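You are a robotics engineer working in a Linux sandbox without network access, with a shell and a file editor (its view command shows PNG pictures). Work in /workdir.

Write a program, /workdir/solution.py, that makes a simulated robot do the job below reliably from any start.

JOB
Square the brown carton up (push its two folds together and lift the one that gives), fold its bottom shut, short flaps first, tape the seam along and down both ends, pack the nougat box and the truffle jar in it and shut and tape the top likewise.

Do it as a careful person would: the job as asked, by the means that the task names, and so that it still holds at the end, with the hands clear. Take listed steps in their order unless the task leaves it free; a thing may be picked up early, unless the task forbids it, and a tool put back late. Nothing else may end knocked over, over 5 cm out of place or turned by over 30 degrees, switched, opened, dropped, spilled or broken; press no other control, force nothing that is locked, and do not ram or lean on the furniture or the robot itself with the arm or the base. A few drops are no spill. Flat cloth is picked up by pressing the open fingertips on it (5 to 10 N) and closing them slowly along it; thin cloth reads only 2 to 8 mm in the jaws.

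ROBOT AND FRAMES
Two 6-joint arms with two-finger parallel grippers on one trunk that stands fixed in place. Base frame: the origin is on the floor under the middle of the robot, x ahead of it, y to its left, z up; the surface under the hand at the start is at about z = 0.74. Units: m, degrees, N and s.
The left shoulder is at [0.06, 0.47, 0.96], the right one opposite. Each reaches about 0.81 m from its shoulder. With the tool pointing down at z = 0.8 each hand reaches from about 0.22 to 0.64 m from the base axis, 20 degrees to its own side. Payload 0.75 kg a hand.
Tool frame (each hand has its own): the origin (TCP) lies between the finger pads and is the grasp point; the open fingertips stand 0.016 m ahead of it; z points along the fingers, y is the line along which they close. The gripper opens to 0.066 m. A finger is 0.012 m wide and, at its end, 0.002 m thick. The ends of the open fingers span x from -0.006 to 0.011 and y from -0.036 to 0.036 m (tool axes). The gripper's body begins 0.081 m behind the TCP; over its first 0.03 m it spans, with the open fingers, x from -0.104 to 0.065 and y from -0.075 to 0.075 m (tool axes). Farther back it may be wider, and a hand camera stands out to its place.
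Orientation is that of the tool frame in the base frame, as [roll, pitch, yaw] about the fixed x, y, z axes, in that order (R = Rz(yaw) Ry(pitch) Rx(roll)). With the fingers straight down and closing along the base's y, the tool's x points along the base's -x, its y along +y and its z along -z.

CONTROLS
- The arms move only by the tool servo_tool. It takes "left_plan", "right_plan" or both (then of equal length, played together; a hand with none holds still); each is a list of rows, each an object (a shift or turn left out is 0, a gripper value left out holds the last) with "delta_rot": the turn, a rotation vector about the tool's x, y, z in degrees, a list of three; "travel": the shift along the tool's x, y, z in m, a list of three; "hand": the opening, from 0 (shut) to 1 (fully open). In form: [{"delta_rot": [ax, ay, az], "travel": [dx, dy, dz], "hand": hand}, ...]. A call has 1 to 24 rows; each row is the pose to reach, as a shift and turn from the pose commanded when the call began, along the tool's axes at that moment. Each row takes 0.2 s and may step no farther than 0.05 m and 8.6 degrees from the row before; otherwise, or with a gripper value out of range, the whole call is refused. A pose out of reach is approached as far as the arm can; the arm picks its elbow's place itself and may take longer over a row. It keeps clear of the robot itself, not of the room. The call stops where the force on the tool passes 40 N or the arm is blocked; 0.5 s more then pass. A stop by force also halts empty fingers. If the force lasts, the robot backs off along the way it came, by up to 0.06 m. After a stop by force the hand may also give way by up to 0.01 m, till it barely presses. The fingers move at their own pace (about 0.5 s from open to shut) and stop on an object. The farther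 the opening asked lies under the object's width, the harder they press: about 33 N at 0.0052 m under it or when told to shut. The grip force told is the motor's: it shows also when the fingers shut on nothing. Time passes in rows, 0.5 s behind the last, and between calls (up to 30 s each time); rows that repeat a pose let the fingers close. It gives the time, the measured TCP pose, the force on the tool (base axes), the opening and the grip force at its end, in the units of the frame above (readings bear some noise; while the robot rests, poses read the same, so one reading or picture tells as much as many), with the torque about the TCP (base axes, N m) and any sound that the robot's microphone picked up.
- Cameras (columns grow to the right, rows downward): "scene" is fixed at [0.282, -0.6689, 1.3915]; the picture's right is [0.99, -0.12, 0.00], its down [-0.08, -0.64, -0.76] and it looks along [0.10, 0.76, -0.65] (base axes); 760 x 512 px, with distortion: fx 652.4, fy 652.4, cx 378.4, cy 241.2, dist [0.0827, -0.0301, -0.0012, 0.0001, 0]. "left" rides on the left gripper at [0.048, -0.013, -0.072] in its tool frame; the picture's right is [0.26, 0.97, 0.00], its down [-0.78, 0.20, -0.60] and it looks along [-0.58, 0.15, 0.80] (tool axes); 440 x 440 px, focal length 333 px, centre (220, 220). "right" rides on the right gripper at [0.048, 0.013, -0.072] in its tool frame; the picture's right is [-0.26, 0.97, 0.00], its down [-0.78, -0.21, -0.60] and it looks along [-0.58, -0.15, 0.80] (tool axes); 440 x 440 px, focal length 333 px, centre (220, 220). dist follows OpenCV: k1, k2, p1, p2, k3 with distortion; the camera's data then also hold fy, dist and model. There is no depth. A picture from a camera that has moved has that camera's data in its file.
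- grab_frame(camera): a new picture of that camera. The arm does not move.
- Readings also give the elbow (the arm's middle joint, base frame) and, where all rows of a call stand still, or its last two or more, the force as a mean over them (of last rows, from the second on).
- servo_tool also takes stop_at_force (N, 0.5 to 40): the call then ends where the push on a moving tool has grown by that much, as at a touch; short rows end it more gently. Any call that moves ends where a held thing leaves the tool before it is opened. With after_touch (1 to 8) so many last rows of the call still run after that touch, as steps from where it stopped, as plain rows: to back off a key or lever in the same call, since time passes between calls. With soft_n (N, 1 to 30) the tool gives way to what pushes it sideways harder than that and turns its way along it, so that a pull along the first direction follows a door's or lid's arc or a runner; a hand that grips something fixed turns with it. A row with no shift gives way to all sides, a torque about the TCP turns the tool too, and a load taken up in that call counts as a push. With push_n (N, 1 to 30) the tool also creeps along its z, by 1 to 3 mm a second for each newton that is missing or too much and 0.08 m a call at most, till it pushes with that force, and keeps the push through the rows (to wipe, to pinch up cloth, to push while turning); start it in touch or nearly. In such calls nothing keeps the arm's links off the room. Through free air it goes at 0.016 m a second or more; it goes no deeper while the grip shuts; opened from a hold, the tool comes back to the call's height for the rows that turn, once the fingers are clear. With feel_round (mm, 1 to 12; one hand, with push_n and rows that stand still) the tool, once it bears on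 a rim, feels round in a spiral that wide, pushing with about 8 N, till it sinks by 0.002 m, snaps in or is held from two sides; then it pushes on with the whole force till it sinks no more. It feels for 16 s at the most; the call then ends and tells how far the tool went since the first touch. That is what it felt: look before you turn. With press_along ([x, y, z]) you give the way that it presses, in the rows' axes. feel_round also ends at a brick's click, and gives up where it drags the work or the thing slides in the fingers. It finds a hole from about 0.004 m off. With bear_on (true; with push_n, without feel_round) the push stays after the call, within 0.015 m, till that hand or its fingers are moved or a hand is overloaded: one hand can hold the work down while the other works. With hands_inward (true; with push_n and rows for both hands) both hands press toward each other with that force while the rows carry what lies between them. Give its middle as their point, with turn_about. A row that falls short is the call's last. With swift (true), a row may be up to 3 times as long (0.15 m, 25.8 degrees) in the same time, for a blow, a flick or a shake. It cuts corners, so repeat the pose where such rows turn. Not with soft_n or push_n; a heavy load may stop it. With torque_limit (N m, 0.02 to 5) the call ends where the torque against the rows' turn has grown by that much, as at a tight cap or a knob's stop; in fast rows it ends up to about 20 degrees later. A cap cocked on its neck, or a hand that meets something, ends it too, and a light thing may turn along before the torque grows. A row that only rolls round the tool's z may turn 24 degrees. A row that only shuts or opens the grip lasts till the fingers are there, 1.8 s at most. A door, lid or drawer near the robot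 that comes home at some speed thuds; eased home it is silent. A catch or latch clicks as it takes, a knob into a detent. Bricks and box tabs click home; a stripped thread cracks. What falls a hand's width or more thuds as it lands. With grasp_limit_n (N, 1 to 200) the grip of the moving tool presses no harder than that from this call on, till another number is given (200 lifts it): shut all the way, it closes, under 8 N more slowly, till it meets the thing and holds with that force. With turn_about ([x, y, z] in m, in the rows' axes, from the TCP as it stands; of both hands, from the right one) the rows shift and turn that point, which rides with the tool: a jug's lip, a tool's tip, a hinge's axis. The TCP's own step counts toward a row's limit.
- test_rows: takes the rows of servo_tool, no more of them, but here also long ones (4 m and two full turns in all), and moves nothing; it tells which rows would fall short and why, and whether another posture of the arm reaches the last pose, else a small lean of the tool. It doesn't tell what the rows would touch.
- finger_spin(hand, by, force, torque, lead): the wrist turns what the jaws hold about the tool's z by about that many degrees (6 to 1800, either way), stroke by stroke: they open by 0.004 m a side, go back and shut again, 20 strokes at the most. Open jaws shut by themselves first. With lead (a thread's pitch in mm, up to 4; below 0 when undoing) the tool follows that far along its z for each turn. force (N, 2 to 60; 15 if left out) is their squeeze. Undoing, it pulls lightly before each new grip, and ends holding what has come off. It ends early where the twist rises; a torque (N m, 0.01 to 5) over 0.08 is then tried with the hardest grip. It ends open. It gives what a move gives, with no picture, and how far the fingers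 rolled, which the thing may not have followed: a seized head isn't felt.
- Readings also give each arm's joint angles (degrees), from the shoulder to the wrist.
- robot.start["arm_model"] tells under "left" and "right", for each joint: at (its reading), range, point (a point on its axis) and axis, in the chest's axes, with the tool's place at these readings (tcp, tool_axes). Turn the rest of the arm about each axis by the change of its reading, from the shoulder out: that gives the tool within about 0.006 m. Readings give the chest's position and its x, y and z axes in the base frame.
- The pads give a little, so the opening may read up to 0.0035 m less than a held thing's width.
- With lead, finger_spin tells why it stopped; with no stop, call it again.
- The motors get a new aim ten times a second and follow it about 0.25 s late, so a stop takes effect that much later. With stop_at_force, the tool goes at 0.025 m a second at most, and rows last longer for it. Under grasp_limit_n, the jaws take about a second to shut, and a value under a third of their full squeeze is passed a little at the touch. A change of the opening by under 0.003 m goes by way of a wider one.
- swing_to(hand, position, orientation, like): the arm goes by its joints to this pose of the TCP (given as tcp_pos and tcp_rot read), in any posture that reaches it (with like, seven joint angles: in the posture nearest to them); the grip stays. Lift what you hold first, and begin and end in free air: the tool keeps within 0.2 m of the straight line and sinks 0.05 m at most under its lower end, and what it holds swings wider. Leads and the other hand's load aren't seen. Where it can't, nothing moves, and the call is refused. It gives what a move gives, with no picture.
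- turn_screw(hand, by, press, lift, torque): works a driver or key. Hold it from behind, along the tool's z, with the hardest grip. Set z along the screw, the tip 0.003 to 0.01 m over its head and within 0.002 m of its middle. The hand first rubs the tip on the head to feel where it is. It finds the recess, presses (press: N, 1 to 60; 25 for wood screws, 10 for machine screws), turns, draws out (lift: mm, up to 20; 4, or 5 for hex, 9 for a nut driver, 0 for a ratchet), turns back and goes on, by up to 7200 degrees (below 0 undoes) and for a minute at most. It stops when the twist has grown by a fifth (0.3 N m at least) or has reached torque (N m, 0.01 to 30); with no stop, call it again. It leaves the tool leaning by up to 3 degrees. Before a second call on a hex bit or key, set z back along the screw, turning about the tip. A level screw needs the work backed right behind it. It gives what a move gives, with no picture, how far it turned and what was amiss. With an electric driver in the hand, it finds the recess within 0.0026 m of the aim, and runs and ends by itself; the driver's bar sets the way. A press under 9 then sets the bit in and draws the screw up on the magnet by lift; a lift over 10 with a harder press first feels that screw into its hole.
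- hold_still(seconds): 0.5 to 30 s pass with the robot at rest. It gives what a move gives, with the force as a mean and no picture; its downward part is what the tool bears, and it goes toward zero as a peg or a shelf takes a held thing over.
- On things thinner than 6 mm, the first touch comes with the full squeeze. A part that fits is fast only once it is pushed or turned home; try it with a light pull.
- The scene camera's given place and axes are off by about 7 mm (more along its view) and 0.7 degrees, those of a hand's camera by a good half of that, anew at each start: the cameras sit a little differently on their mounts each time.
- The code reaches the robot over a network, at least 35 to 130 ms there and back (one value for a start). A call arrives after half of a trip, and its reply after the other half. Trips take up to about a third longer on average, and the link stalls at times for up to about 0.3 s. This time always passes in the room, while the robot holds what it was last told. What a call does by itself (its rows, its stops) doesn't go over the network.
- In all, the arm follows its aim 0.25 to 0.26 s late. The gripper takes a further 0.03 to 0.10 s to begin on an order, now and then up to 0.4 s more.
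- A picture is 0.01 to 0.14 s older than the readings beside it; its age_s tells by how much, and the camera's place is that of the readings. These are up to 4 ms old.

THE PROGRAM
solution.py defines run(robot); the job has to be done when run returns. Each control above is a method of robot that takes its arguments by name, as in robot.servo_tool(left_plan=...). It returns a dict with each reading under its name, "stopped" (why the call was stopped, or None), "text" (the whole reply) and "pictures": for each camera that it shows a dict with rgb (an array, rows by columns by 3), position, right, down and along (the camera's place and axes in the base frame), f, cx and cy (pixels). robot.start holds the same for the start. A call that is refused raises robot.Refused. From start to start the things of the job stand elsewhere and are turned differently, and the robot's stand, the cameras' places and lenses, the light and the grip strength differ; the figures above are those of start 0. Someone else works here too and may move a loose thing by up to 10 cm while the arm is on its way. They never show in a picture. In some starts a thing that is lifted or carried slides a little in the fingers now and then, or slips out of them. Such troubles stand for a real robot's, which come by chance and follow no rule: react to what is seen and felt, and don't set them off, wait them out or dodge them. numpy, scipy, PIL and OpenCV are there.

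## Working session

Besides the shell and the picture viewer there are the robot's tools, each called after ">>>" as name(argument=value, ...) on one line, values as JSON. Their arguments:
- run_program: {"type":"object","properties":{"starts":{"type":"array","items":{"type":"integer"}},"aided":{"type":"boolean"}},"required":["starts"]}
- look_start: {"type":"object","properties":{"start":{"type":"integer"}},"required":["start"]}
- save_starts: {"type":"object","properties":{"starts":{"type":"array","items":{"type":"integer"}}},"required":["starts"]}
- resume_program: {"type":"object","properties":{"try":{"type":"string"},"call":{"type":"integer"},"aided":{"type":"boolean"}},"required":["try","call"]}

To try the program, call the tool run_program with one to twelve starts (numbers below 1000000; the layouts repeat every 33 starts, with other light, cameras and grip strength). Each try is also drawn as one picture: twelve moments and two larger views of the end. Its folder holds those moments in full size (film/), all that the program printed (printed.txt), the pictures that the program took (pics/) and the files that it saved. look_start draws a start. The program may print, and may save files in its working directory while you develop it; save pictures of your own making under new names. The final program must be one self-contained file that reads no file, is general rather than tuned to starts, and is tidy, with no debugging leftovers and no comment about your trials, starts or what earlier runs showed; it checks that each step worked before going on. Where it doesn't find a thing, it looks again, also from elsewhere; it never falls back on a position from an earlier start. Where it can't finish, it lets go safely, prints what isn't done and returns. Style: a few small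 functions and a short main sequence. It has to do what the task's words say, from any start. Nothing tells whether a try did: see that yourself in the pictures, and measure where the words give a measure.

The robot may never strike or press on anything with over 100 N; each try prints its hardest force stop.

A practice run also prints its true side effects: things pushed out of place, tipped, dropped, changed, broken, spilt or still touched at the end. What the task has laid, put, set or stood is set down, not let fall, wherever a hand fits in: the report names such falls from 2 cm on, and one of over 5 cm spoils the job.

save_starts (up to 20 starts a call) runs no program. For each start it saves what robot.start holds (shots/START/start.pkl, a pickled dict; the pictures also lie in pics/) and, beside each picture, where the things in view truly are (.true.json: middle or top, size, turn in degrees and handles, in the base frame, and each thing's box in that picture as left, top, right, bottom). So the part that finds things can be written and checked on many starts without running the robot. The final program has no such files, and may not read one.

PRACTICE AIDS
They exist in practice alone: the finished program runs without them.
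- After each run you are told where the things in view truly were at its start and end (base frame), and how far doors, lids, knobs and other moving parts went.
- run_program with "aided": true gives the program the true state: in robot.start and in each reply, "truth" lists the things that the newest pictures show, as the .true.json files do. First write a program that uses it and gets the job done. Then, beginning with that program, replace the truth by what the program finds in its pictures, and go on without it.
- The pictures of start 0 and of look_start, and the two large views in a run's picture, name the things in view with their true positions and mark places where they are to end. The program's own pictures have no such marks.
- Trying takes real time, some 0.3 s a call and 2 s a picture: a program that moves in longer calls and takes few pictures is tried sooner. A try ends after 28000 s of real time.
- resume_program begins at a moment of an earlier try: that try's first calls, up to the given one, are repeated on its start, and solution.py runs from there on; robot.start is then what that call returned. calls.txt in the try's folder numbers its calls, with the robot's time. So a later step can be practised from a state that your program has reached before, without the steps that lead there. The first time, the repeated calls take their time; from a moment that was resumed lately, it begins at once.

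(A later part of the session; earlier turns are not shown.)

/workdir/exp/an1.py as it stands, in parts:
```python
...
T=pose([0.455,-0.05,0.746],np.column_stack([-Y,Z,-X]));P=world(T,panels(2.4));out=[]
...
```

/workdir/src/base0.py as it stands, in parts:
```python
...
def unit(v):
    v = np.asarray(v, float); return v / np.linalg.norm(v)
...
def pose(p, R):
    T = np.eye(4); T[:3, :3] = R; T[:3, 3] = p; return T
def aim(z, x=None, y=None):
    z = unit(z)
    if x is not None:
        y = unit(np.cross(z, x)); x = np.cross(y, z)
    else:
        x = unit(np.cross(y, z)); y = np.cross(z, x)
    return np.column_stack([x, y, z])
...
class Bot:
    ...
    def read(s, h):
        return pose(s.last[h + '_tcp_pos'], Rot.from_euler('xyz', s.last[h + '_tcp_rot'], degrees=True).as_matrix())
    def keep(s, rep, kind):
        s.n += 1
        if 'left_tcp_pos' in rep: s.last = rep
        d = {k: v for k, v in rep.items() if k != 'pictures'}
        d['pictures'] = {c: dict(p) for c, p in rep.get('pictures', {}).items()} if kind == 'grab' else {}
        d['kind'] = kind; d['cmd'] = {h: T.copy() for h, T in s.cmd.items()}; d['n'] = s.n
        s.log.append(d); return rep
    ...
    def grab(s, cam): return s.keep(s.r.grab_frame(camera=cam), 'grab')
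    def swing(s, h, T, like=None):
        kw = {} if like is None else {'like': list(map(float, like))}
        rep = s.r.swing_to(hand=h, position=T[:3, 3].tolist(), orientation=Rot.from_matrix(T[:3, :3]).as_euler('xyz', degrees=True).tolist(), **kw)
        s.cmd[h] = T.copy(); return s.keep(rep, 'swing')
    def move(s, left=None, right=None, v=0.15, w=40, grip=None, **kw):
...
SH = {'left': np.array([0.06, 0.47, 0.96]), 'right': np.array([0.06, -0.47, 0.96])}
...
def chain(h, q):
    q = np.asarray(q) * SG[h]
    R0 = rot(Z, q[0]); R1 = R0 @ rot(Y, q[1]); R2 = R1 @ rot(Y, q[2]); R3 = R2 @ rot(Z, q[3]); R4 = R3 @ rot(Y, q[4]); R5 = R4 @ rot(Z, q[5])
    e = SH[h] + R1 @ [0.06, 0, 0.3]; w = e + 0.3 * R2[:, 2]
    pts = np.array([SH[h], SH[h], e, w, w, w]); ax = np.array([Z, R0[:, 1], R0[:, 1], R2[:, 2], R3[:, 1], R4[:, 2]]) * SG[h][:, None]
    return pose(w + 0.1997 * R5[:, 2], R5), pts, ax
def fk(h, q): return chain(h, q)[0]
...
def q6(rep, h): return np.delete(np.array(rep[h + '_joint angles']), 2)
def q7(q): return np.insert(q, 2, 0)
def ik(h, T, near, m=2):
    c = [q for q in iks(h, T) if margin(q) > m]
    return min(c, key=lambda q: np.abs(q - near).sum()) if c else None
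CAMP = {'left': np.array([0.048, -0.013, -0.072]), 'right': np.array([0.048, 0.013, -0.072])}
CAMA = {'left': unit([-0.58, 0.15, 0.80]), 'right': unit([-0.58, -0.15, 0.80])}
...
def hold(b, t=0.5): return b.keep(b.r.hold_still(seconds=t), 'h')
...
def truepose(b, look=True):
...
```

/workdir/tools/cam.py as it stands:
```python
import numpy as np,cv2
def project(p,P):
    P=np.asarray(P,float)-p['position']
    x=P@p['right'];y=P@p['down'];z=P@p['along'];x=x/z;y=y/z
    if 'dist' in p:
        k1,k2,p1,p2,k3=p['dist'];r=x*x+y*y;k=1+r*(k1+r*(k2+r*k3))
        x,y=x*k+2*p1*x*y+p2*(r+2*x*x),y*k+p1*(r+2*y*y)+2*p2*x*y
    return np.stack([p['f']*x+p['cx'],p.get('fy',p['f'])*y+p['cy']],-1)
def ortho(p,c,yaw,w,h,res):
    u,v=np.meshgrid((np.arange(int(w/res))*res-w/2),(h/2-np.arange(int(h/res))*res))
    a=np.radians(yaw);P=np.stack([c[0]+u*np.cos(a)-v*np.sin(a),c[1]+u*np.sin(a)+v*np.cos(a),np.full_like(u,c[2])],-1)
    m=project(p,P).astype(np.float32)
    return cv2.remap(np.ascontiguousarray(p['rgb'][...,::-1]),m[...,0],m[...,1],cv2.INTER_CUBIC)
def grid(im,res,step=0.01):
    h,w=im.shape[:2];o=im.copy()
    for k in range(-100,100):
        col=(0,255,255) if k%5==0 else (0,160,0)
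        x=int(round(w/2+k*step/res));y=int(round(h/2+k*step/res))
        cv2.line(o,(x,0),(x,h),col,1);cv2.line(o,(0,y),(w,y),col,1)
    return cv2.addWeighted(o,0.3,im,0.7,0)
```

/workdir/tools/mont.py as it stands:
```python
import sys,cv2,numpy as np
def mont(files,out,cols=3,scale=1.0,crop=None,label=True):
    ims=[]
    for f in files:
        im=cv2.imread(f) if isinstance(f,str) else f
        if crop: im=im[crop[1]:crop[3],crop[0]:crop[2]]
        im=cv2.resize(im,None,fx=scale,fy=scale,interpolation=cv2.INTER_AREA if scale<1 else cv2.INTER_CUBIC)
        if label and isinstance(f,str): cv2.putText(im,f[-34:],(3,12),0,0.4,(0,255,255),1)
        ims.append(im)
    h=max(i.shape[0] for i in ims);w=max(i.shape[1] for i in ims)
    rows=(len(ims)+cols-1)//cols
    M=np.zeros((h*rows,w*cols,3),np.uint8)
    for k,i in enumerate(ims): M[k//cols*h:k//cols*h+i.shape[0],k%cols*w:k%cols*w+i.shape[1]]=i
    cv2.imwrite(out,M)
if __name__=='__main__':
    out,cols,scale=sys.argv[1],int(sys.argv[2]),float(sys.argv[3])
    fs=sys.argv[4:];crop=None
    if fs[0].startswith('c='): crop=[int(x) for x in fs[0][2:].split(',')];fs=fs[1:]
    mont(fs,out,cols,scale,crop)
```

View /workdir/view/a.jpg

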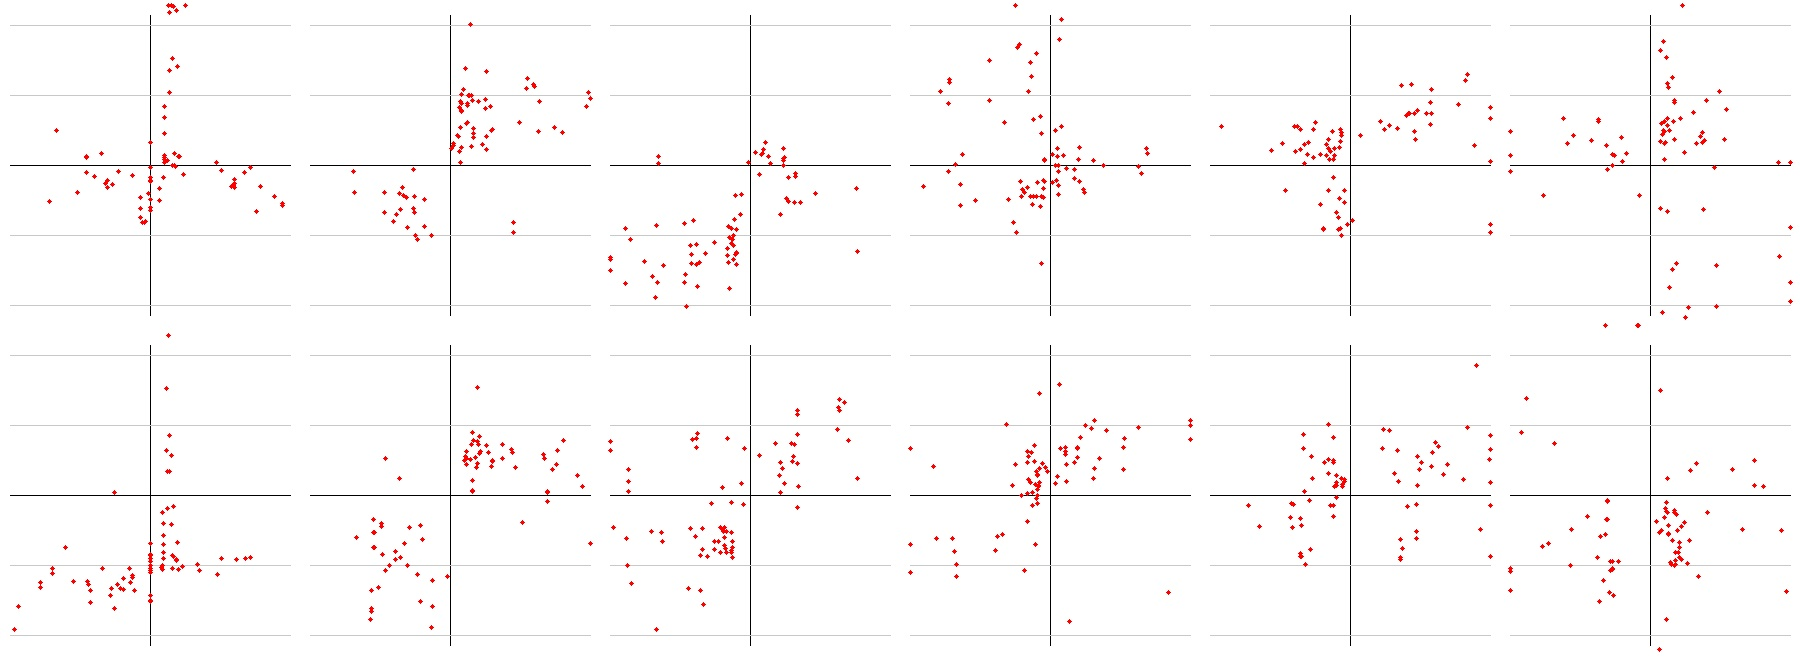

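```bash
cd /workdir && cat exp/e2.py; cat exp/an3.py | head -70; python3 - <<'E'
import pickle
s=pickle.load(open('shots/0/start.pkl','rb'));print(s.keys());print(s['arm_model'])
E
```

```text
def run(robot):
    b = Bot(robot); rng = np.random.default_rng(1)
    try:
        T = things(robot.start); c = (np.array(T['brown carton left wall']['pivot']) + T['brown carton right wall']['pivot']) / 2
        park = {h: pose([0.3, 0.5 * s, 1.02], aim(-Z, -X)) for h, s in (('left', 1), ('right', -1))}
        b.move(**park); b.grab('scene')
        for h, sg in (('left', 1), ('right', -1)):
            n = 0
            while n < 22:
                R = Rot.random(random_state=rng).as_matrix(); al = R @ CAMA[h]
                if al[2] > -0.62: continue
                p = c - R @ (CAMP[h] + 0.42 * unit(CAMA[h] + [0.15, 0, 0.1]))
                if p[2] < 0.95 or p[0] > 0.48 or p[0] < 0.15: continue
                q = ik(h, pose(p, R), np.array([30, 0, 90, 0, 60, 0]), 8)
                if q is None or abs(q[3]) > 130 or abs(q[4]) < 15: continue
                try: b.swing(h, pose(p, R), q7(q))
                except robot.Refused as e:
                    print('ref', str(e)[:80]); continue
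                b.grab(h); n += 1
            b.swing(h, park[h], q7([0, 0, 90, 0, 90, 0]))
    finally:
        b.save()
exec(open('/workdir/tools/fit0.py').read())
for h in('left','right'):
    A=[];B=[]
    for run in sys.argv[1:]:
      for l in pickle.load(open(run+'/log.pkl','rb')):
        if l['kind']!='move' or l['stopped']:continue
        q=q6(l,h);T=pose(l[h+'_tcp_pos'],Rot.from_euler('xyz',l[h+'_tcp_rot'],degrees=True).as_matrix())
        qc=ik(h,l['cmd'][h],q,-5);_,pt,ax=chain(h,q)
        tau=np.cross(ax,T[:3,3]-pt)@l[h+'_contact_force']+ax@l[h+'_wrist_torque']
        A.append(np.radians(q-qc));B.append(tau)
    A=np.array(A);B=np.array(B)
    for j in range(6):
        k=np.polyfit(B[:,j],A[:,j],1);print(h,j,'K %.1f off %.2f deg, res %.2f deg, tau range'%(1/k[0],np.degrees(k[1]),np.degrees((A[:,j]-np.polyval(k,B[:,j])).std())),B[:,j].min().round(2),B[:,j].max().round(2),'free',np.abs(B[:9,j]).max().round(2))
dict_keys(['stopped', 'text', 't', 'left_tcp_pos', 'left_tcp_rot', 'left_contact_force', 'left_wrist_torque', 'left_finger_gap', 'left_gripper_force', 'left_joint angles', 'left_elbow', 'right_tcp_pos', 'right_tcp_rot', 'right_contact_force', 'right_wrist_torque', 'right_finger_gap', 'right_gripper_force', 'right_joint angles', 'right_elbow', 'chest position', 'chest axes', 'pictures', 'arm_model'])
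{'left': {'at': [40.99, 9.74, 0.0, 89.53, 0.14, 81.71, 40.78], 'range': [[-175.0, 175.0], [-104.0, 70.0], [0.0, 0.0], [2.0, 178.0], [-175.0, 175.0], [-105.0, 126.0], [-175.0, 175.0]], 'point': [[0.06, 0.47, -0.048], [0.06, 0.47, 0.0], [0.06, 0.47, 0.0], [0.1426, 0.3982, 0.2856], [0.2916, 0.2687, 0.2534], [0.3661, 0.204, 0.2372], [0.3646, 0.205, 0.1325]], 'axis': [[0.0, 0.0, -1.0], [0.6559, 0.7548, 0.0], [0.0, 0.0, 0.0], [0.6559, 0.7548, 0.0], [-0.745, 0.6473, 0.1612], [0.6556, 0.7551, -0.0025], [0.0146, -0.0094, 0.9998]], 'slides': [False, False, False, False, False, False, False], 'tcp': [0.3633, 0.2059, 0.0375], 'tool_axes': [[-0.9999, 0.0023, 0.0138], [0.0025, 1.0, 0.0094], [-0.0138, 0.0094, -0.9999]]}, 'right': {'at': [54.27, 27.22, 0.0, 65.33, 0.05, 88.44, 53.95], 'range': [[-175.0, 175.0], [-104.0, 70.0], [0.0, 0.0], [2.0, 178.0], [-175.0, 175.0], [-105.0, 126.0], [-175.0, 175.0]], 'point': [[0.06, -0.47, -0.0481], [0.06, -0.47, 0.0], [0.06, -0.47, 0.0], [0.1711, -0.3156, 0.2395], [0.2877, -0.1534, 0.2306], [0.3461, -0.0723, 0.2261], [0.3449, -0.0737, 0.1214]], 'axis': [[0.0, 0.0, 1.0], [-0.8118, 0.5839, 0.0], [0.0, 0.0, 0.0], [-0.8118, 0.5839, 0.0], [0.5833, 0.811, -0.0446], [-0.8118, 0.584, 0.0009], [-0.0109, -0.0136, -0.9998]], 'slides': [False, False, False, False, False, False, False], 'tcp': [0.344, -0.075, 0.0264], 'tool_axes': [[-0.9999, -0.0047, 0.0102], [-0.0048, 0.9999, -0.0136], [-0.0101, -0.0136, -0.9999]]}}
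```

```bash
cd /workdir && python3 exp/an7.py | head -40; ls exp
```

```text
0 edge 0.18 C [0.36, -0.02] -83 L ([0.649, 0.077], -79) G None J [0.445, -0.289] N ([0.363, 0.304], 71) []
1 edge 0.21 C [0.41, -0.14] -97 L None G ([0.409, -0.489], 7) J [0.292, -0.325] N ([0.44, 0.227], 145) []
2 edge 0.24 C [0.44, -0.01] -12 L ([0.772, -0.094], -87) G ([0.438, -0.462], 6) J [0.295, -0.324] N ([0.422, 0.269], 134) []
3 edge 0.10 C [0.32, 0.1] -72 L ([0.691, 0.002], -77) G ([0.5, -0.335], 0) J [0.403, -0.203] N ([0.391, 0.363], -78) [('white wine bottle', [0.787, 0.52])]
4 edge 0.17 C [0.33, 0.01] -65 L ([0.702, 0.0], -95) G ([0.399, -0.411], 17) J [0.334, -0.243] N ([0.369, 0.284], -163) []
5 edge 0.22 C [0.4, -0.01] -56 L None G None J [0.31, -0.167] N ([0.52, 0.377], -58) []
6 edge 0.27 C [0.45, 0.04] -74 L None G None J [0.356, -0.245] N ([0.515, 0.321], 102) []
7 edge 0.28 C [0.46, -0.1] -90 L None G None J [0.402, -0.317] N ([0.426, 0.117], 6) []
8 edge 0.26 C [0.41, -0.03] -89 L None G ([0.489, -0.416], 10) J [0.457, -0.275] N ([0.508, 0.234], 47) []
9 edge 0.27 C [0.47, -0.07] -103 L None G ([0.5, -0.403], 12) J [0.351, -0.26] N ([0.489, 0.26], 167) []
10 edge 0.32 C [0.47, -0.14] -59 L None G ([0.538, -0.49], 5) J [0.587, -0.317] N ([0.584, 0.269], -153) []
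11 edge 0.21 C [0.35, -0.04] -90 L None G ([0.413, -0.442], -5) J [0.293, -0.256] N ([0.409, 0.255], -92) []
12 edge 0.27 C [0.44, -0.08] -93 L None G None J [0.439, -0.283] N ([0.356, 0.296], -23) []
13 edge 0.23 C [0.39, -0.15] -111 L ([0.666, -0.051], -92) G ([0.455, -0.506], -13) J [0.315, -0.356] N ([0.408, 0.182], 118) []
14 edge 0.26 C [0.46, -0.05] -89 L None G ([0.489, -0.416], 10) J [0.421, -0.276] N ([0.456, 0.289], 119) []
15 edge 0.27 C [0.47, -0.04] -114 L None G None J [0.368, -0.279] N ([0.524, 0.26], 122) []
16 edge 0.27 C [0.43, 0.09] -94 L None G ([0.463, -0.297], 23) J [0.392, -0.125] N ([0.471, 0.322], 14) []
17 edge 0.21 C [0.47, -0.11] -63 L None G ([0.472, -0.488], 25) J [0.366, -0.317] N ([0.325, 0.174], 11) []
18 edge 0.22 C [0.41, -0.09] -100 L None G ([0.559, -0.374], 17) J [0.339, -0.288] N ([0.325, 0.279], 73) []
19 edge 0.33 C [0.46, -0.0] -102 L ([0.761, -0.063], -94) G ([0.532, -0.413], 19) J [0.458, -0.254] N ([0.469, 0.273], -144) []
20 edge 0.22 C [0.38, -0.02] -70 L None G ([0.447, -0.306], 4) J [0.497, -0.188] N ([0.548, 0.319], -113) []
21 edge 0.21 C [0.34, 0.02] -93 L ([0.744, 0.051], -71) G ([0.423, -0.411], 24) J [0.343, -0.231] N ([0.395, 0.375], -117) []
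22 edge 0.23 C [0.47, 0.05] -71 L None G ([0.423, -0.293], 4) J [0.352, -0.163] N ([0.411, 0.352], -63) []
23 edge 0.31 C [0.45, 0.02] -86 L None G ([0.54, -0.32], -8) J [0.514, -0.182] N ([0.528, 0.405], -125) []
24 edge 0.23 C [0.43, 0.13] -12 L None G ([0.514, -0.241], 20) J [0.371, -0.068] N ([0.394, 0.418], -79) []
25 edge 0.25 C [0.42, -0.0] -77 L None G ([0.487, -0.365], 3) J [0.482, -0.209] N ([0.511, 0.275], 19) []
26 edge 0.26 C [0.45, -0.05] -89 L None G ([0.489, -0.416], 10) J [0.363, -0.264] N ([0.508, 0.251], -147) []
27 edge 0.27 C [0.46, -0.05] -89 L None G ([0.489, -0.416], 10) J [0.416, -0.271] N ([0.49, 0.179], -26) []
28 edge 0.22 C [0.4, 0.0] -90 L None G ([0.439, -0.366], 10) J [0.406, -0.21] N ([0.414, 0.23], 32) []
29 edge 0.18 C [0.31, 0.09] -108 L ([0.629, 0.105], -92) G ([0.486, -0.329], -10) J [0.341, -0.164] N ([0.362, 0.368], -83) [('white wine bottle', [0.787, 0.47])]
30 edge 0.25 C [0.39, -0.06] -102 L None G None J [0.409, -0.283] N ([0.54, 0.197], -167) []
31 edge 0.18 C [0.37, 0.01] 6 L ([0.683, 0.137], -76) G ([0.489, -0.337], 24) J [0.346, -0.15] N ([0.333, 0.308], -80) []
32 edge 0.21 C [0.4, -0.0] -89 L None G ([0.439, -0.366], 10) J [0.386, -0.215] N ([0.415, 0.232], 177) []
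an1.py
an2.py
an3.py
an4.py
an5.py
an6.py
an7.py
an8.py
e1.py
e10.py
e11.py
e12.py
e13.py
e14.py
e15.py
e16.py
e17.py
e18.py
e19.py
e2.py
e20.py
e21.py
e22.py
e23.py
e24.py
e3.py
e4.py
e5.py
e6.py
e7.py
e8.py
e9.py
lib1.py
```

```bash
cd /workdir && cat > exp/e25.py <<'E'
def main(b):
    robot = b.r; rng = np.random.default_rng(1)
    b.keep(robot.start, 'start'); C, a = truepose(b); c = C[:3, 3]
    park = {h: pose([0.3, 0.5 * s, 1.02], aim(-Z, -X)) for h, s in (('left', 1), ('right', -1))}
    for h in park: b.swing(h, park[h], q7([0, 0, 90, 0, 90, 0]))
    b.grab('scene')
    for h, sg in (('left', 1), ('right', -1)):
        n = 0
        while n < 14:
            R = Rot.random(random_state=rng).as_matrix(); al = R @ CAMA[h]
            if al[2] > -0.62: continue
            p = c - R @ (CAMP[h] + rng.uniform(.3, .42) * unit(CAMA[h] + [0.15, 0, 0.1]))
            if p[2] < 0.93 or p[0] > 0.44 or p[0] < 0.2: continue
            q = ik(h, pose(p, R), np.array([30, 0, 90, 0, 60, 0]), 8)
            if q is None or abs(q[3]) > 140 or q[4] < 15: continue
            try: b.swing(h, pose(p, R), q7(q))
            except robot.Refused as e: continue
            b.grab(h); n += 1
        b.swing(h, park[h], q7([0, 0, 90, 0, 90, 0]))
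    print('FRICTION', b.n)
    for q0 in ([10, -10, 100, 0, 80, 0], [15, 25, 70, 50, 60, -60], [5, -30, 130, -40, 30, 60]):
        q = np.array(q0, float)
        for h in park: b.swing(h, fk(h, q), q7(q))
        for d, v in [(4, .1), (2, .02)] + [(-.5, .1)] * 6 + [(-4, .25), (-3, .02), (0, 0)] + [(.5, .1)] * 6 + [(6, .25), (0, 0)]:
            q = q + d
            if d: b.move(v=v, **{h: fk(h, q) for h in park})
            else: hold(b, 5)
E
cat src/base0.py exp/lib1.py exp/e25.py > solution.py
```

```text
(no output)
```

>>> run_program(starts=[0,5,13,31], aided=true)

```text
start 0: the program ran to its end; ended at 186 s after 124 calls; force stops 0; side effects: none; picture: runs/049_start0/film.png
truly, at the start (base frame, m): brown carton middle [0.35, 0.048, 0.742], turned -84.0 degrees; nougat box middle [0.363, 0.304, 0.757], turned 71.0 degrees; brown carton inside top [0.306, 0.043, 0.813], turned -84.0 degrees; truffle jar middle [0.445, -0.289, 0.776], turned -171.0 degrees; brown carton back wall middle [0.365, -0.091, 0.751], turned to 178.0 degrees (shut 90.0, open 0.0); brown carton back bottom flap middle [0.279, -0.101, 0.751], turned to 0.0 degrees (shut 90.0, open 0.0); brown carton right wall middle [0.368, -0.122, 0.744], turned to 2.0 degrees (shut 90.0, open 0.0); brown carton right bottom flap middle [0.286, -0.13, 0.744], turned to -0.0 degrees (shut 90.0, open 0.0); brown carton back top flap middle [0.451, -0.082, 0.751], turned to 0.0 degrees (shut 90.0, open 0.0); brown carton right top flap middle [0.45, -0.113, 0.744], turned to -0.0 degrees (shut 90.0, open 0.0); brown carton front bottom flap middle [0.264, 0.038, 0.742], turned to 0.0 degrees (shut 90.0, open 0.0); brown carton left wall middle [0.347, 0.078, 0.748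], turned to 2.0 degrees (shut 90.0, open 0.0); brown carton left top flap middle [0.429, 0.086, 0.748], turned to 0.0 degrees (shut 90.0, open 0.0); brown carton left bottom flap middle [0.265, 0.069, 0.748], turned to 0.0 degrees (shut 90.0, open 0.0); brown carton front top flap middle [0.436, 0.057, 0.742], turned to 0.0 degrees (shut 90.0, open 0.0); leaflet middle [0.649, 0.077, 0.873], turned -79.0 degrees
truly, at the end (base frame, m): brown carton middle [0.35, 0.048, 0.742], turned -84.0 degrees; nougat box middle [0.363, 0.304, 0.757], turned 71.0 degrees; brown carton inside top [0.306, 0.043, 0.813], turned -84.0 degrees; truffle jar middle [0.445, -0.289, 0.776], turned -171.0 degrees; red tape gun middle [0.438, -0.456, 0.769], turned -8.0 degrees; white wine bottle middle [0.787, 0.42, 0.89], turned -99.0 degrees; red wine bottle middle [0.795, 0.52, 0.89], turned -83.0 degrees
truly, parts that move: brown carton back wall turns from 90 (shut) to 0 (open) degrees: 178 at the start, 178 to 178 on the way, 178 at the end; brown carton back bottom flap turns from 90 (shut) to 0 (open) degrees: 0 at the start, 0 to 0 on the way, 0 at the end; brown carton right wall turns from 90 (shut) to 0 (open) degrees: 2 at the start, 2 to 2 on the way, 2 at the end; brown carton right bottom flap turns from 90 (shut) to 0 (open) degrees: -0 at the start, -0 to -0 on the way, -0 at the end; brown carton back top flap turns from 90 (shut) to 0 (open) degrees: 0 at the start, 0 to 0 on the way, 0 at the end; brown carton right top flap turns from 90 (shut) to 0 (open) degrees: -0 at the start, -0 to -0 on the way, -0 at the end; brown carton front bottom flap turns from 90 (shut) to 0 (open) degrees: 0 at the start, 0 to 0 on the way, 0 at the end; brown carton left wall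 turns from 90 (shut) to 0 (open) degrees: 2 at the start, 2 to 2 on the way, 2 at the end

start 5: the program ran to its end; ended at 175 s after 124 calls; force stops 0; side effects: none; picture: runs/049_start5/film.png
truly, at the start (base frame, m): nougat box middle [0.52, 0.377, 0.757], turned -58.0 degrees; brown carton inside top [0.329, 0.021, 0.813], turned -56.0 degrees; truffle jar middle [0.31, -0.167, 0.776], turned -112.0 degrees; brown carton left top flap middle [0.417, 0.116, 0.748], turned to 0.0 degrees (shut 90.0, open 0.0); brown carton left wall middle [0.349, 0.07, 0.748], turned to 2.0 degrees (shut 90.0, open 0.0); brown carton front top flap middle [0.437, 0.093, 0.742], turned to 0.0 degrees (shut 90.0, open 0.0); brown carton left bottom flap middle [0.28, 0.025, 0.748], turned to 0.0 degrees (shut 90.0, open 0.0); brown carton front bottom flap middle [0.294, -0.003, 0.742], turned to 0.0 degrees (shut 90.0, open 0.0); brown carton back bottom flap middle [0.372, -0.119, 0.751], turned to 0.0 degrees (shut 90.0, open 0.0); brown carton right bottom flap middle [0.392, -0.142, 0.744], turned to -0.0 degrees (shut 90.0, open 0.0); brown carton back top flap middle [0.515, -0.023, 0.751], turned to 0.0 degrees (shut 90.0, open 0.0); brown carton back wall middle [0.444, -0.071, 0.751], turned to 178.0 degrees (shut 90.0, open 0.0); brown carton right wall middle [0.46, -0.096, 0.744], turned to 2.0 degrees (shut 90.0, open 0.0); brown carton right top flap middle [0.529, -0.05, 0.744], turned to -0.0 degrees (shut 90.0, open 0.0)
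truly, at the end (base frame, m): nougat box middle [0.52, 0.377, 0.757], turned -58.0 degrees; brown carton inside top [0.329, 0.021, 0.813], turned -56.0 degrees; truffle jar middle [0.31, -0.167, 0.776], turned -112.0 degrees; red tape gun middle [0.51, -0.329, 0.769], turned 21.0 degrees; brown carton right bottom flap middle [0.392, -0.142, 0.744], turned to -0.0 degrees (shut 90.0, open 0.0); brown carton back bottom flap middle [0.372, -0.119, 0.751], turned to 0.0 degrees (shut 90.0, open 0.0); brown carton left top flap middle [0.417, 0.116, 0.748], turned to 0.0 degrees (shut 90.0, open 0.0)
truly, parts that move: brown carton left top flap turns from 90 (shut) to 0 (open) degrees: 0 at the start, 0 to 0 on the way, 0 at the end; brown carton left wall turns from 90 (shut) to 0 (open) degrees: 2 at the start, 2 to 2 on the way, 2 at the end; brown carton front top flap turns from 90 (shut) to 0 (open) degrees: 0 at the start, 0 to 0 on the way, 0 at the end; brown carton left bottom flap turns from 90 (shut) to 0 (open) degrees: 0 at the start, 0 to 0 on the way, 0 at the end; brown carton front bottom flap turns from 90 (shut) to 0 (open) degrees: 0 at the start, 0 to 0 on the way, 0 at the end; brown carton back bottom flap turns from 90 (shut) to 0 (open) degrees: 0 at the start, 0 to 0 on the way, 0 at the end; brown carton right bottom flap turns from 90 (shut) to 0 (open) degrees: -0 at the start, -0 to -0 on the way, -0 at the end; brown carton back top flap turns from 90 (shut) to 0 (open) degrees: 0 at the start, 0 to 0 on the way, 0 at the end

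start 13: the program ran to its end; ended at 171 s after 124 calls; force stops 0; side effects: none; picture: runs/049_start13/film.png
truly, at the start (base frame, m): brown carton middle [0.411, -0.084, 0.742], turned -111.0 degrees; nougat box middle [0.408, 0.182, 0.757], turned 118.0 degrees; brown carton inside top [0.37, -0.068, 0.813], turned -111.0 degrees; truffle jar middle [0.315, -0.356, 0.776], turned 167.0 degrees; brown carton back top flap middle [0.442, -0.246, 0.751], turned to 0.0 degrees (shut 90.0, open 0.0); brown carton back wall middle [0.361, -0.215, 0.751], turned to 178.0 degrees (shut 90.0, open 0.0); brown carton left bottom flap middle [0.345, -0.027, 0.748], turned to 0.0 degrees (shut 90.0, open 0.0); brown carton back bottom flap middle [0.28, -0.184, 0.751], turned to 0.0 degrees (shut 90.0, open 0.0); brown carton front bottom flap middle [0.331, -0.053, 0.742], turned to 0.0 degrees (shut 90.0, open 0.0); brown carton front top flap middle [0.492, -0.115, 0.742], turned to 0.0 degrees (shut 90.0, open 0.0); red tape gun middle [0.455, -0.506, 0.769], turned -13.0 degrees; brown carton left wall middle [0.422, -0.056, 0.748], turned to 2.0 degrees (shut 90.0, open 0.0); brown carton left top flap middle [0.499, -0.086, 0.748], turned to 0.0 degrees (shut 90.0, open 0.0); leaflet middle [0.666, -0.051, 0.873], turned -92.0 degrees
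truly, at the end (base frame, m): nougat box middle [0.408, 0.182, 0.757], turned 118.0 degrees; brown carton inside top [0.37, -0.068, 0.813], turned -111.0 degrees; truffle jar middle [0.315, -0.356, 0.776], turned 167.0 degrees; red tape gun middle [0.455, -0.506, 0.769], turned -13.0 degrees; brown carton back top flap middle [0.442, -0.246, 0.751], turned to 0.0 degrees (shut 90.0, open 0.0); brown carton back wall middle [0.361, -0.215, 0.751], turned to 178.0 degrees (shut 90.0, open 0.0); brown carton back bottom flap middle [0.28, -0.184, 0.751], turned to 0.0 degrees (shut 90.0, open 0.0)
truly, parts that move: brown carton back top flap turns from 90 (shut) to 0 (open) degrees: 0 at the start, 0 to 0 on the way, 0 at the end; brown carton back wall turns from 90 (shut) to 0 (open) degrees: 178 at the start, 178 to 178 on the way, 178 at the end; brown carton left bottom flap turns from 90 (shut) to 0 (open) degrees: 0 at the start, 0 to 0 on the way, 0 at the end; brown carton back bottom flap turns from 90 (shut) to 0 (open) degrees: 0 at the start, 0 to 0 on the way, 0 at the end; brown carton front bottom flap turns from 90 (shut) to 0 (open) degrees: 0 at the start, 0 to 0 on the way, 0 at the end; brown carton front top flap turns from 90 (shut) to 0 (open) degrees: 0 at the start, 0 to 0 on the way, 0 at the end; brown carton left wall turns from 90 (shut) to 0 (open) degrees: 2 at the start, 2 to 2 on the way, 2 at the end; brown carton left top flap turns from 90 (shut) to 0 (open) degrees: 0 at the start, 0 to 0 on the way, 0 at the end

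start 31: the program ran to its end; ended at 180 s after 124 calls; force stops 0; side effects: none; picture: runs/049_start31/film.png
truly, at the start (base frame, m): brown carton middle [0.297, 0.007, 0.742], turned 7.0 degrees; nougat box middle [0.333, 0.308, 0.757], turned -80.0 degrees; brown carton inside top [0.302, -0.038, 0.813], turned 7.0 degrees; truffle jar middle [0.346, -0.15, 0.776], turned -83.0 degrees; brown carton back bottom flap middle [0.445, -0.063, 0.751], turned to 0.0 degrees (shut 90.0, open 0.0); brown carton front bottom flap middle [0.307, -0.079, 0.742], turned to 0.0 degrees (shut 90.0, open 0.0); brown carton left bottom flap middle [0.276, -0.079, 0.748], turned to 0.0 degrees (shut 90.0, open 0.0); brown carton back top flap middle [0.426, 0.108, 0.751], turned to 0.0 degrees (shut 90.0, open 0.0); brown carton right bottom flap middle [0.475, -0.056, 0.744], turned to -0.0 degrees (shut 90.0, open 0.0); red tape gun middle [0.489, -0.337, 0.769], turned 24.0 degrees; brown carton front top flap middle [0.287, 0.093, 0.742], turned to 0.0 degrees (shut 90.0, open 0.0); brown carton left top flap middle [0.257, 0.085, 0.748], turned to 0.0 degrees (shut 90.0, open 0.0); brown carton back wall middle [0.436, 0.023, 0.751], turned to 178.0 degrees (shut 90.0, open 0.0); brown carton left wall middle [0.267, 0.003, 0.748], turned to 2.0 degrees (shut 90.0, open 0.0); leaflet middle [0.683, 0.137, 0.873], turned -76.0 degrees
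truly, at the end (base frame, m): nougat box middle [0.333, 0.308, 0.757], turned -80.0 degrees; brown carton inside top [0.302, -0.038, 0.813], turned 7.0 degrees; truffle jar middle [0.346, -0.15, 0.776], turned -83.0 degrees; red tape gun middle [0.489, -0.337, 0.769], turned 24.0 degrees; white wine bottle middle [0.787, 0.52, 0.89], turned -99.0 degrees; red wine bottle middle [0.795, 0.62, 0.89], turned -83.0 degrees
truly, parts that move: brown carton back bottom flap turns from 90 (shut) to 0 (open) degrees: 0 at the start, 0 to 0 on the way, 0 at the end; brown carton front bottom flap turns from 90 (shut) to 0 (open) degrees: 0 at the start, 0 to 0 on the way, 0 at the end; brown carton left bottom flap turns from 90 (shut) to 0 (open) degrees: 0 at the start, 0 to 0 on the way, 0 at the end; brown carton back top flap turns from 90 (shut) to 0 (open) degrees: 0 at the start, 0 to 0 on the way, 0 at the end; brown carton right bottom flap turns from 90 (shut) to 0 (open) degrees: -0 at the start, -0 to -0 on the way, -0 at the end; brown carton front top flap turns from 90 (shut) to 0 (open) degrees: 0 at the start, 0 to 0 on the way, 0 at the end; brown carton left top flap turns from 90 (shut) to 0 (open) degrees: 0 at the start, 0 to 0 on the way, 0 at the end; brown carton back wall turns from 90 (shut) to 0 (open) degrees: 178 at the start, 178 to 178 on the way, 178 at the end
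```

```bash
cd /workdir; cat runs/049*/out.txt runs/05*/out.txt; cat exp/an2.py
```

```text
FRICTION 62
FRICTION 62
FRICTION 62
FRICTION 62
exec(open('/workdir/tools/fit0.py').read())
def grav(h,q):
    T,pt,ax=chain(h,q);e,w=pt[2],pt[3]
    ms=[(0.8,SH[h]+.7*(e-SH[h]),2),(0.75,e+.6*(w-e),3),(0.9,w+0.075*T[:3,2],5),(0.12,w+0.08*T[:3,2]-0.07*T[:3,0],6)]
    return np.array([sum(m*9.81*ax[j]@np.cross(c-pt[j],-Z) for m,c,k in ms if j<k) for j in range(6)])
for run in sys.argv[1:]:
  F=pickle.load(open(run+'/fits.pkl','rb'))
  for h in('left','right'):
    D=[f for f in F if f['h']==h]
    for f in D:
        T,pt,ax=chain(h,f['q']);f['R']=T[:3,:3];f['c']=np.array(f['last'][h+'_tcp_pos']);f['J']=np.vstack([ax.T,np.cross(ax,f['c']-pt).T]);f['g']=grav(h,f['q'])
    for name,use in(('off',(0,0)),('+flex',(1,0)),('+lash',(0,1)),('both',(1,1))):
        def tw(f,v):
            dq=np.radians(v[6:12]+use[0]*v[12:18]*f['g']+use[1]*v[18:24]*np.tanh(f['g']/0.05))
            w=f['R']@np.radians(v[:3]);return f['J']@dq+np.r_[w,f['R']@v[3:6]/1000+np.cross(w,f['c']-f['p']['position'])]
        def res(v):
            o=[]
            for f in D:
                p=moved(f['p'],tw(f,v),f['c']);p['f']=p['f']*(1+v[24]/100)
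                o.append(((project(p,f['obs'][0])-f['obs'][1])*f['obs'][2]).sum(1))
            return np.concatenate(o+[v*0.02])
        R=least_squares(res,np.zeros(25),loss='soft_l1',f_scale=.3);v=R.x
        e=np.array([f['x']-tw(f,v) for f in D])
        print(h,name,f'{np.median(np.abs(R.fun)):.2f}',np.degrees(e[:,:3].std(0)),e[:,3:].std(0)*1000)
        if name in('off','both'):print('   mount',v[:6],'off',v[6:12],'\n   flex',v[12:18],'lash',v[18:24],'f',v[24:])cat: 'runs/05*/out.txt': No such file or directory
```

```bash
cd /workdir && cat exp/an1.py; cat > exp/an9.py <<'E'
exec(open('/workdir/src/base0.py').read())
import sys
np.set_printoptions(precision=2,suppress=True,linewidth=200,floatmode='fixed',sign=' ')
def rd(d,h): return pose(d[h+'_tcp_pos'],Rot.from_euler('xyz',d[h+'_tcp_rot'],degrees=True).as_matrix())
for k,run in enumerate(sys.argv[1:]):
  L=pickle.load(open(run+'/log.pkl','rb'))
  for h in('left','right'):
    A=[];B=[]
    for l in L[62:]:
        q=q6(l,h);T=rd(l,h);qc=ik(h,l['cmd'][h],q,-5);_,P,ax=chain(h,q)
        tau=np.cross(ax,T[:3,3]-P)@l[h+'_contact_force']+ax@l[h+'_wrist_torque']
        A.append(q-qc);B.append(tau)
        if k==0 and h=='right' and l['n']<103: print(l['kind'][0],q-qc,tau)
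    A=np.array(A);B=np.array(B);o=[]
    for j in range(6):
        c=np.polyfit(B[:,j],A[:,j],1);o.append((np.degrees(1/c[0]),c[1],(A[:,j]-np.polyval(c,B[:,j])).std()))
    o=np.array(o);print(run[-7:],h[0],'K',o[:,0],'off',o[:,1],'res',o[:,2])
E
python3 exp/an9.py runs/049_*
```

```text
exec(open('/workdir/tools/fit0.py').read())
run=sys.argv[1]
L=pickle.load(open(run+'/log.pkl','rb'))
T=pose([0.455,-0.05,0.746],np.column_stack([-Y,Z,-X]));P=world(T,panels(2.4));out=[]
for l in L:
    if l['kind']!='grab': last=l;continue
    h,p=list(l['pictures'].items())[0]
    about=p['position'] if h=='scene' else np.array(last[h+'_tcp_pos'])
    x,res,n,obs,sd=fitcam(p,P,about)
    if h=='scene': print(np.degrees(x[:3]),x[3:]*1000,res,n);continue
    q=q6(last,h);_,pt,ax=chain(h,q);J=np.vstack([ax.T,np.cross(ax,about-pt).T])
    Rt=Rot.from_euler('xyz',last[h+'_tcp_rot'],degrees=True).as_matrix()
    if len(sys.argv)>2: print(h[0],np.round(q).astype(int),np.round(np.degrees(x[:3]),1),np.round(np.degrees(Rt.T@x[:3]),1),np.round(x[3:]*1000).astype(int),f'{res:.2f}',n)
    out.append(dict(h=h,q=q,x=x,obs=obs,p={k:v for k,v in p.items() if k!='rgb'},last=last,sd=sd))
pickle.dump(out,open(run+'/fits.pkl','wb'))
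_start0 l K [  466.36   150.38   190.16 -8662.07   949.23    23.83] off [ 0.08  0.71  0.32 -0.12  0.21  0.03] res [ 0.22  0.35  0.26  0.41  0.25  0.36]
s [ 0.03  0.92 -0.02  0.10  0.09  0.23] [-0.01 -0.06 -2.02  0.06 -1.09 -0.00]
s [-0.00  0.20  0.90 -0.10  0.30 -0.10] [-0.03  0.84  2.71  0.05  1.57 -0.00]
m [-0.10  0.20  0.00 -0.20 -0.10 -0.20] [-0.09 -0.93 -1.06 -0.09 -0.32 -0.01]
m [-0.10  0.10  0.00 -0.40 -0.10  0.00] [-0.17 -0.86 -1.00 -0.12 -0.27 -0.05]
m [ 0.10  0.70  0.50  0.10  0.30  0.20] [ 0.01  0.49  1.01  0.08  0.57  0.04]
m [ 0.10  1.20  0.60  0.10  0.20 -0.20] [-0.02  0.74 -0.20  0.05 -0.41  0.02]
m [ 0.20  1.60  0.60 -0.10  0.40  0.00] [ 0.17  1.57  0.89  0.10 -0.19  0.00]
m [ 0.20  1.40  0.60  0.10  0.40 -0.10] [ 0.17  1.20  0.81  0.17 -0.12  0.01]
m [ 0.00  1.50  0.70  0.10  0.50 -0.20] [-0.22  1.46  0.87 -0.09 -0.15  0.03]
m [ 0.00  1.20  0.90  0.20  0.10 -0.10] [ 0.01  1.29  0.50  0.10 -0.27  0.06]
m [ 0.10  1.30  0.70  0.40  0.40  0.00] [ 0.22  1.50  1.19  0.19  0.14  0.02]
m [ 0.10  1.30  0.90  0.30  0.30 -0.20] [ 0.04  1.70  1.48  0.06  0.23 -0.00]
h [-0.00  1.20  0.60  0.30  0.30 -0.20] [ 0.01  1.23  0.95  0.03  0.05  0.03]
m [-0.20  0.70  0.10  0.00 -0.20 -0.40] [-0.04 -0.12 -1.11 -0.15 -0.88 -0.06]
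m [-0.20  0.30  0.00 -0.10 -0.20 -0.30] [-0.13 -1.10 -1.29 -0.25 -0.50 -0.06]
m [-0.30  0.20  0.00 -0.10 -0.20 -0.40] [-0.09 -1.09 -1.12 -0.21 -0.40 -0.07]
m [-0.20  0.30 -0.10 -0.10 -0.20 -0.30] [ 0.04 -0.86 -0.77 -0.10 -0.20 -0.05]
m [-0.30  0.30 -0.10  0.00 -0.20 -0.30] [ 0.05 -1.22 -1.47 -0.08 -0.55 -0.03]
m [ 0.00  0.40 -0.30 -0.30  0.20  0.00] [-0.21 -1.15 -1.35 -0.20 -0.31 -0.01]
m [ 0.20  0.20 -0.30 -0.40 -0.10  0.20] [-0.03 -0.78 -1.14 -0.09 -0.45 -0.03]
h [ 0.20  0.30 -0.10 -0.30 -0.10  0.20] [ 0.01 -0.99 -0.81 -0.03 -0.06  0.01]
s [ 0.20  0.30 -0.10 -0.30 -0.10  0.20] [-0.08 -0.45 -0.51 -0.10 -0.17 -0.03]
s [ 0.20  0.30  0.90 -0.90  0.10  0.30] [ 0.95  0.05  2.34 -0.52  2.07 -0.03]
m [ 0.10  0.50 -0.30 -0.70 -0.30  0.20] [-0.03 -2.21 -1.52  0.46 -0.26 -0.06]
m [-0.10  0.40 -0.10 -0.60 -0.20 -0.00] [-0.31 -1.91 -1.51  0.43 -0.31 -0.04]
m [ 0.10  0.90  0.40 -0.40  0.20  0.30] [-0.10 -0.83 -0.81  0.28 -0.08 -0.01]
m [ 0.10  1.50  0.70 -0.30  0.40  0.50] [ 0.36  1.43  1.59 -0.49  0.66  0.00]
m [ 0.00  2.00  0.90 -0.00  0.30  0.00] [ 0.07  2.56  1.58 -0.50  0.10  0.06]
m [-0.00  2.10  0.90  0.10  0.20 -0.20] [-0.71  2.16  0.70 -0.35 -0.45  0.06]
m [ 0.20  2.20  0.50 -0.50  0.50  0.40] [-0.68  2.38  0.85 -0.43 -0.40  0.04]
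m [ 0.10  2.10  0.60 -0.40  0.20  0.30] [-1.30  2.06 -0.60 -0.14 -1.45  0.03]
m [-0.10  2.10  0.70 -0.30  0.40  0.40] [-0.46  2.13  0.90 -0.32 -0.21  0.06]
m [ 0.10  2.10  0.80  0.10  0.40  0.10] [-0.09  2.58  1.49 -0.35  0.13  0.07]
h [-0.00  2.00  0.60 -0.00  0.40  0.10] [-0.69  1.84  0.68 -0.27 -0.27  0.05]
m [-0.20  1.50  0.10 -0.40 -0.00 -0.40] [-0.92 -0.36 -1.63  0.13 -1.43 -0.03]
m [-0.00  0.90  0.40 -0.50 -0.30 -0.30] [-0.71 -0.98 -2.25  0.33 -1.45 -0.08]
m [ 0.10  0.40  0.20 -0.60 -0.40 -0.10] [-0.20 -1.81 -1.66  0.28 -0.65 -0.10]
m [ 0.00  0.20  0.50 -0.30 -0.30 -0.10] [ 0.52 -1.58 -0.80  0.27  0.01 -0.05]
m [ 0.00  0.30  0.10 -0.70 -0.20 -0.10] [ 0.25 -2.17 -1.73  0.50 -0.34 -0.06]
m [-0.10  0.50 -0.00 -0.60 -0.20 -0.10] [ 0.23 -1.37 -0.95  0.24 -0.23 -0.07]
_start0 r K [1089.30  146.59  198.08 -162.39  364.39   23.65] off [ 0.02  0.71  0.37 -0.08  0.17 -0.05] res [ 0.17  0.38  0.25  0.44  0.27  0.37]
start13 l K [-1870.99   150.59   227.70   178.13   287.40    28.49] off [ 0.03  0.61  0.46 -0.07  0.10 -0.04] res [ 0.14  0.34  0.31  0.36  0.26  0.35]
start13 r K [-1487.36   126.86   192.67   296.09   624.60    37.87] off [ 0.01  0.68  0.36 -0.05  0.20 -0.09] res [ 0.18  0.34  0.25  0.35  0.30  0.22]
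start31 l K [ 656.00  154.80  200.51  193.49  758.69   44.27] off [-0.02  0.75  0.25 -0.08  0.16 -0.02] res [ 0.19  0.39  0.26  0.41  0.26  0.33]
start31 r K [ 4772.37   129.21   254.42   248.82   273.60    43.20] off [ 0.07  0.64  0.35 -0.15  0.21  0.12] res [ 0.26  0.32  0.34  0.39  0.35  0.41]
_start5 l K [  397.97   161.59   207.28 -1307.32   391.99    36.68] off [-0.00  0.72  0.32 -0.00  0.13 -0.06] res [ 0.20  0.38  0.26  0.50  0.29  0.43]
_start5 r K [  603.95   145.95   258.23  1093.03   306.19    22.90] off [ 0.00  0.59  0.47 -0.12  0.16 -0.04] res [ 0.19  0.31  0.27  0.33  0.21  0.29]
```

```bash
cd /workdir && cat > exp/an10.py <<'E'
exec(open('/workdir/src/base0.py').read())
import sys
np.set_printoptions(precision=2,suppress=True,linewidth=200,floatmode='fixed',sign=' ')
def rd(d,h): return pose(d[h+'_tcp_pos'],Rot.from_euler('xyz',d[h+'_tcp_rot'],degrees=True).as_matrix())
def grav(h,q):
    T,pt,ax=chain(h,q);e,w=pt[2],pt[3]
    ms=[(0.8,SH[h]+.7*(e-SH[h]),2),(0.75,e+.6*(w-e),3),(0.9,w+0.075*T[:3,2],5),(0.12,w+0.08*T[:3,2]-0.07*T[:3,0],6)]
    return np.array([sum(m*9.81*ax[j]@np.cross(c-pt[j],-Z) for m,c,k in ms if j<k) for j in range(6)])
D=[];ID=[]
for k,run in enumerate(sys.argv[1:]):
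  L=[l for l in pickle.load(open(run+'/log.pkl','rb')) if 'left_tcp_pos' in l]
  for hi,h in enumerate(('left','right')):
    for p,l in zip(L[2:],L[3:]):
        if np.allclose(p['cmd'][h],l['cmd'][h]):continue
        q=ik(h,rd(l,h),q6(l,h),-5);qc=ik(h,l['cmd'][h],q,-5);qp=ik(h,p['cmd'][h],q6(p,h),-5)
        D.append((q-qc,qc-qp,grav(h,q)));ID.append((k,hi,l['kind']=='swing'))
D=np.array(D);ID=np.array(ID)
W=np.full((2*400,3*560,3),255,np.uint8)
for j in range(6):
    x0,y0=j%3*560+280,j//3*400+200;gs=260/np.abs(D[:,2,j]).max().clip(.1)
    for k in(-2,-1,0,1,2):cv2.line(W,(x0-270,y0-k*80),(x0+270,y0-k*80),(200,200,200))
    for (e,dq,g),i in zip(D[:,:,j],ID):
        if abs(dq)>2.5:cv2.circle(W,(int(x0+g*gs+(j==0)*(i[0]*2+i[1]-4)*50),int(y0-np.clip(e*80,-195,195))),3,(0,0,255) if dq>0 else (255,0,0),1 if i[2] else -1)
    m=np.abs(D[:,1,j])>2.5;d=np.sign(D[:,1,j]);g=D[:,2,j];A=np.c_[g,-d,-d*np.abs(g)]
    c=np.linalg.lstsq(A[m],D[m,0,j],rcond=None)[0];r=D[:,0,j]-A@c
    print(j,np.round(c,3).tolist(),'res',r[m].std().round(2),'gmax',np.abs(g).max().round(2),'fric by arm',np.array([(-r*d)[m&(ID[:,0]==k)&(ID[:,1]==h)].mean() for k in range(4) for h in (0,1)]))
cv2.imwrite('view/a.jpg',W)
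E
python3 exp/an10.py runs/049_*
```

```text
0 [0.0, 0.101, 0.0] res 0.17 gmax 0.0 fric by arm [ 0.05 -0.03 -0.05 -0.00 -0.05  0.02  0.03  0.04]
1 [0.131, 0.278, 0.06] res 0.16 gmax 10.73 fric by arm [ 0.04  0.01 -0.00  0.00 -0.04  0.04  0.02 -0.07]
2 [0.102, 0.047, 0.092] res 0.25 gmax 5.01 fric by arm [ 0.04  0.05  0.03 -0.07 -0.05 -0.03  0.03  0.01]
3 [0.616, 0.179, 0.116] res 0.26 gmax 0.56 fric by arm [-0.06 -0.01  0.04 -0.00  0.00 -0.01  0.05 -0.02]
4 [0.356, 0.211, -0.017] res 0.24 gmax 0.49 fric by arm [-0.07  0.00  0.01  0.08 -0.02  0.09 -0.03 -0.05]
5 [2.556, 0.18, 0.282] res 0.31 gmax 0.07 fric by arm [-0.02 -0.01 -0.02  0.02 -0.05  0.10 -0.03  0.02]
```

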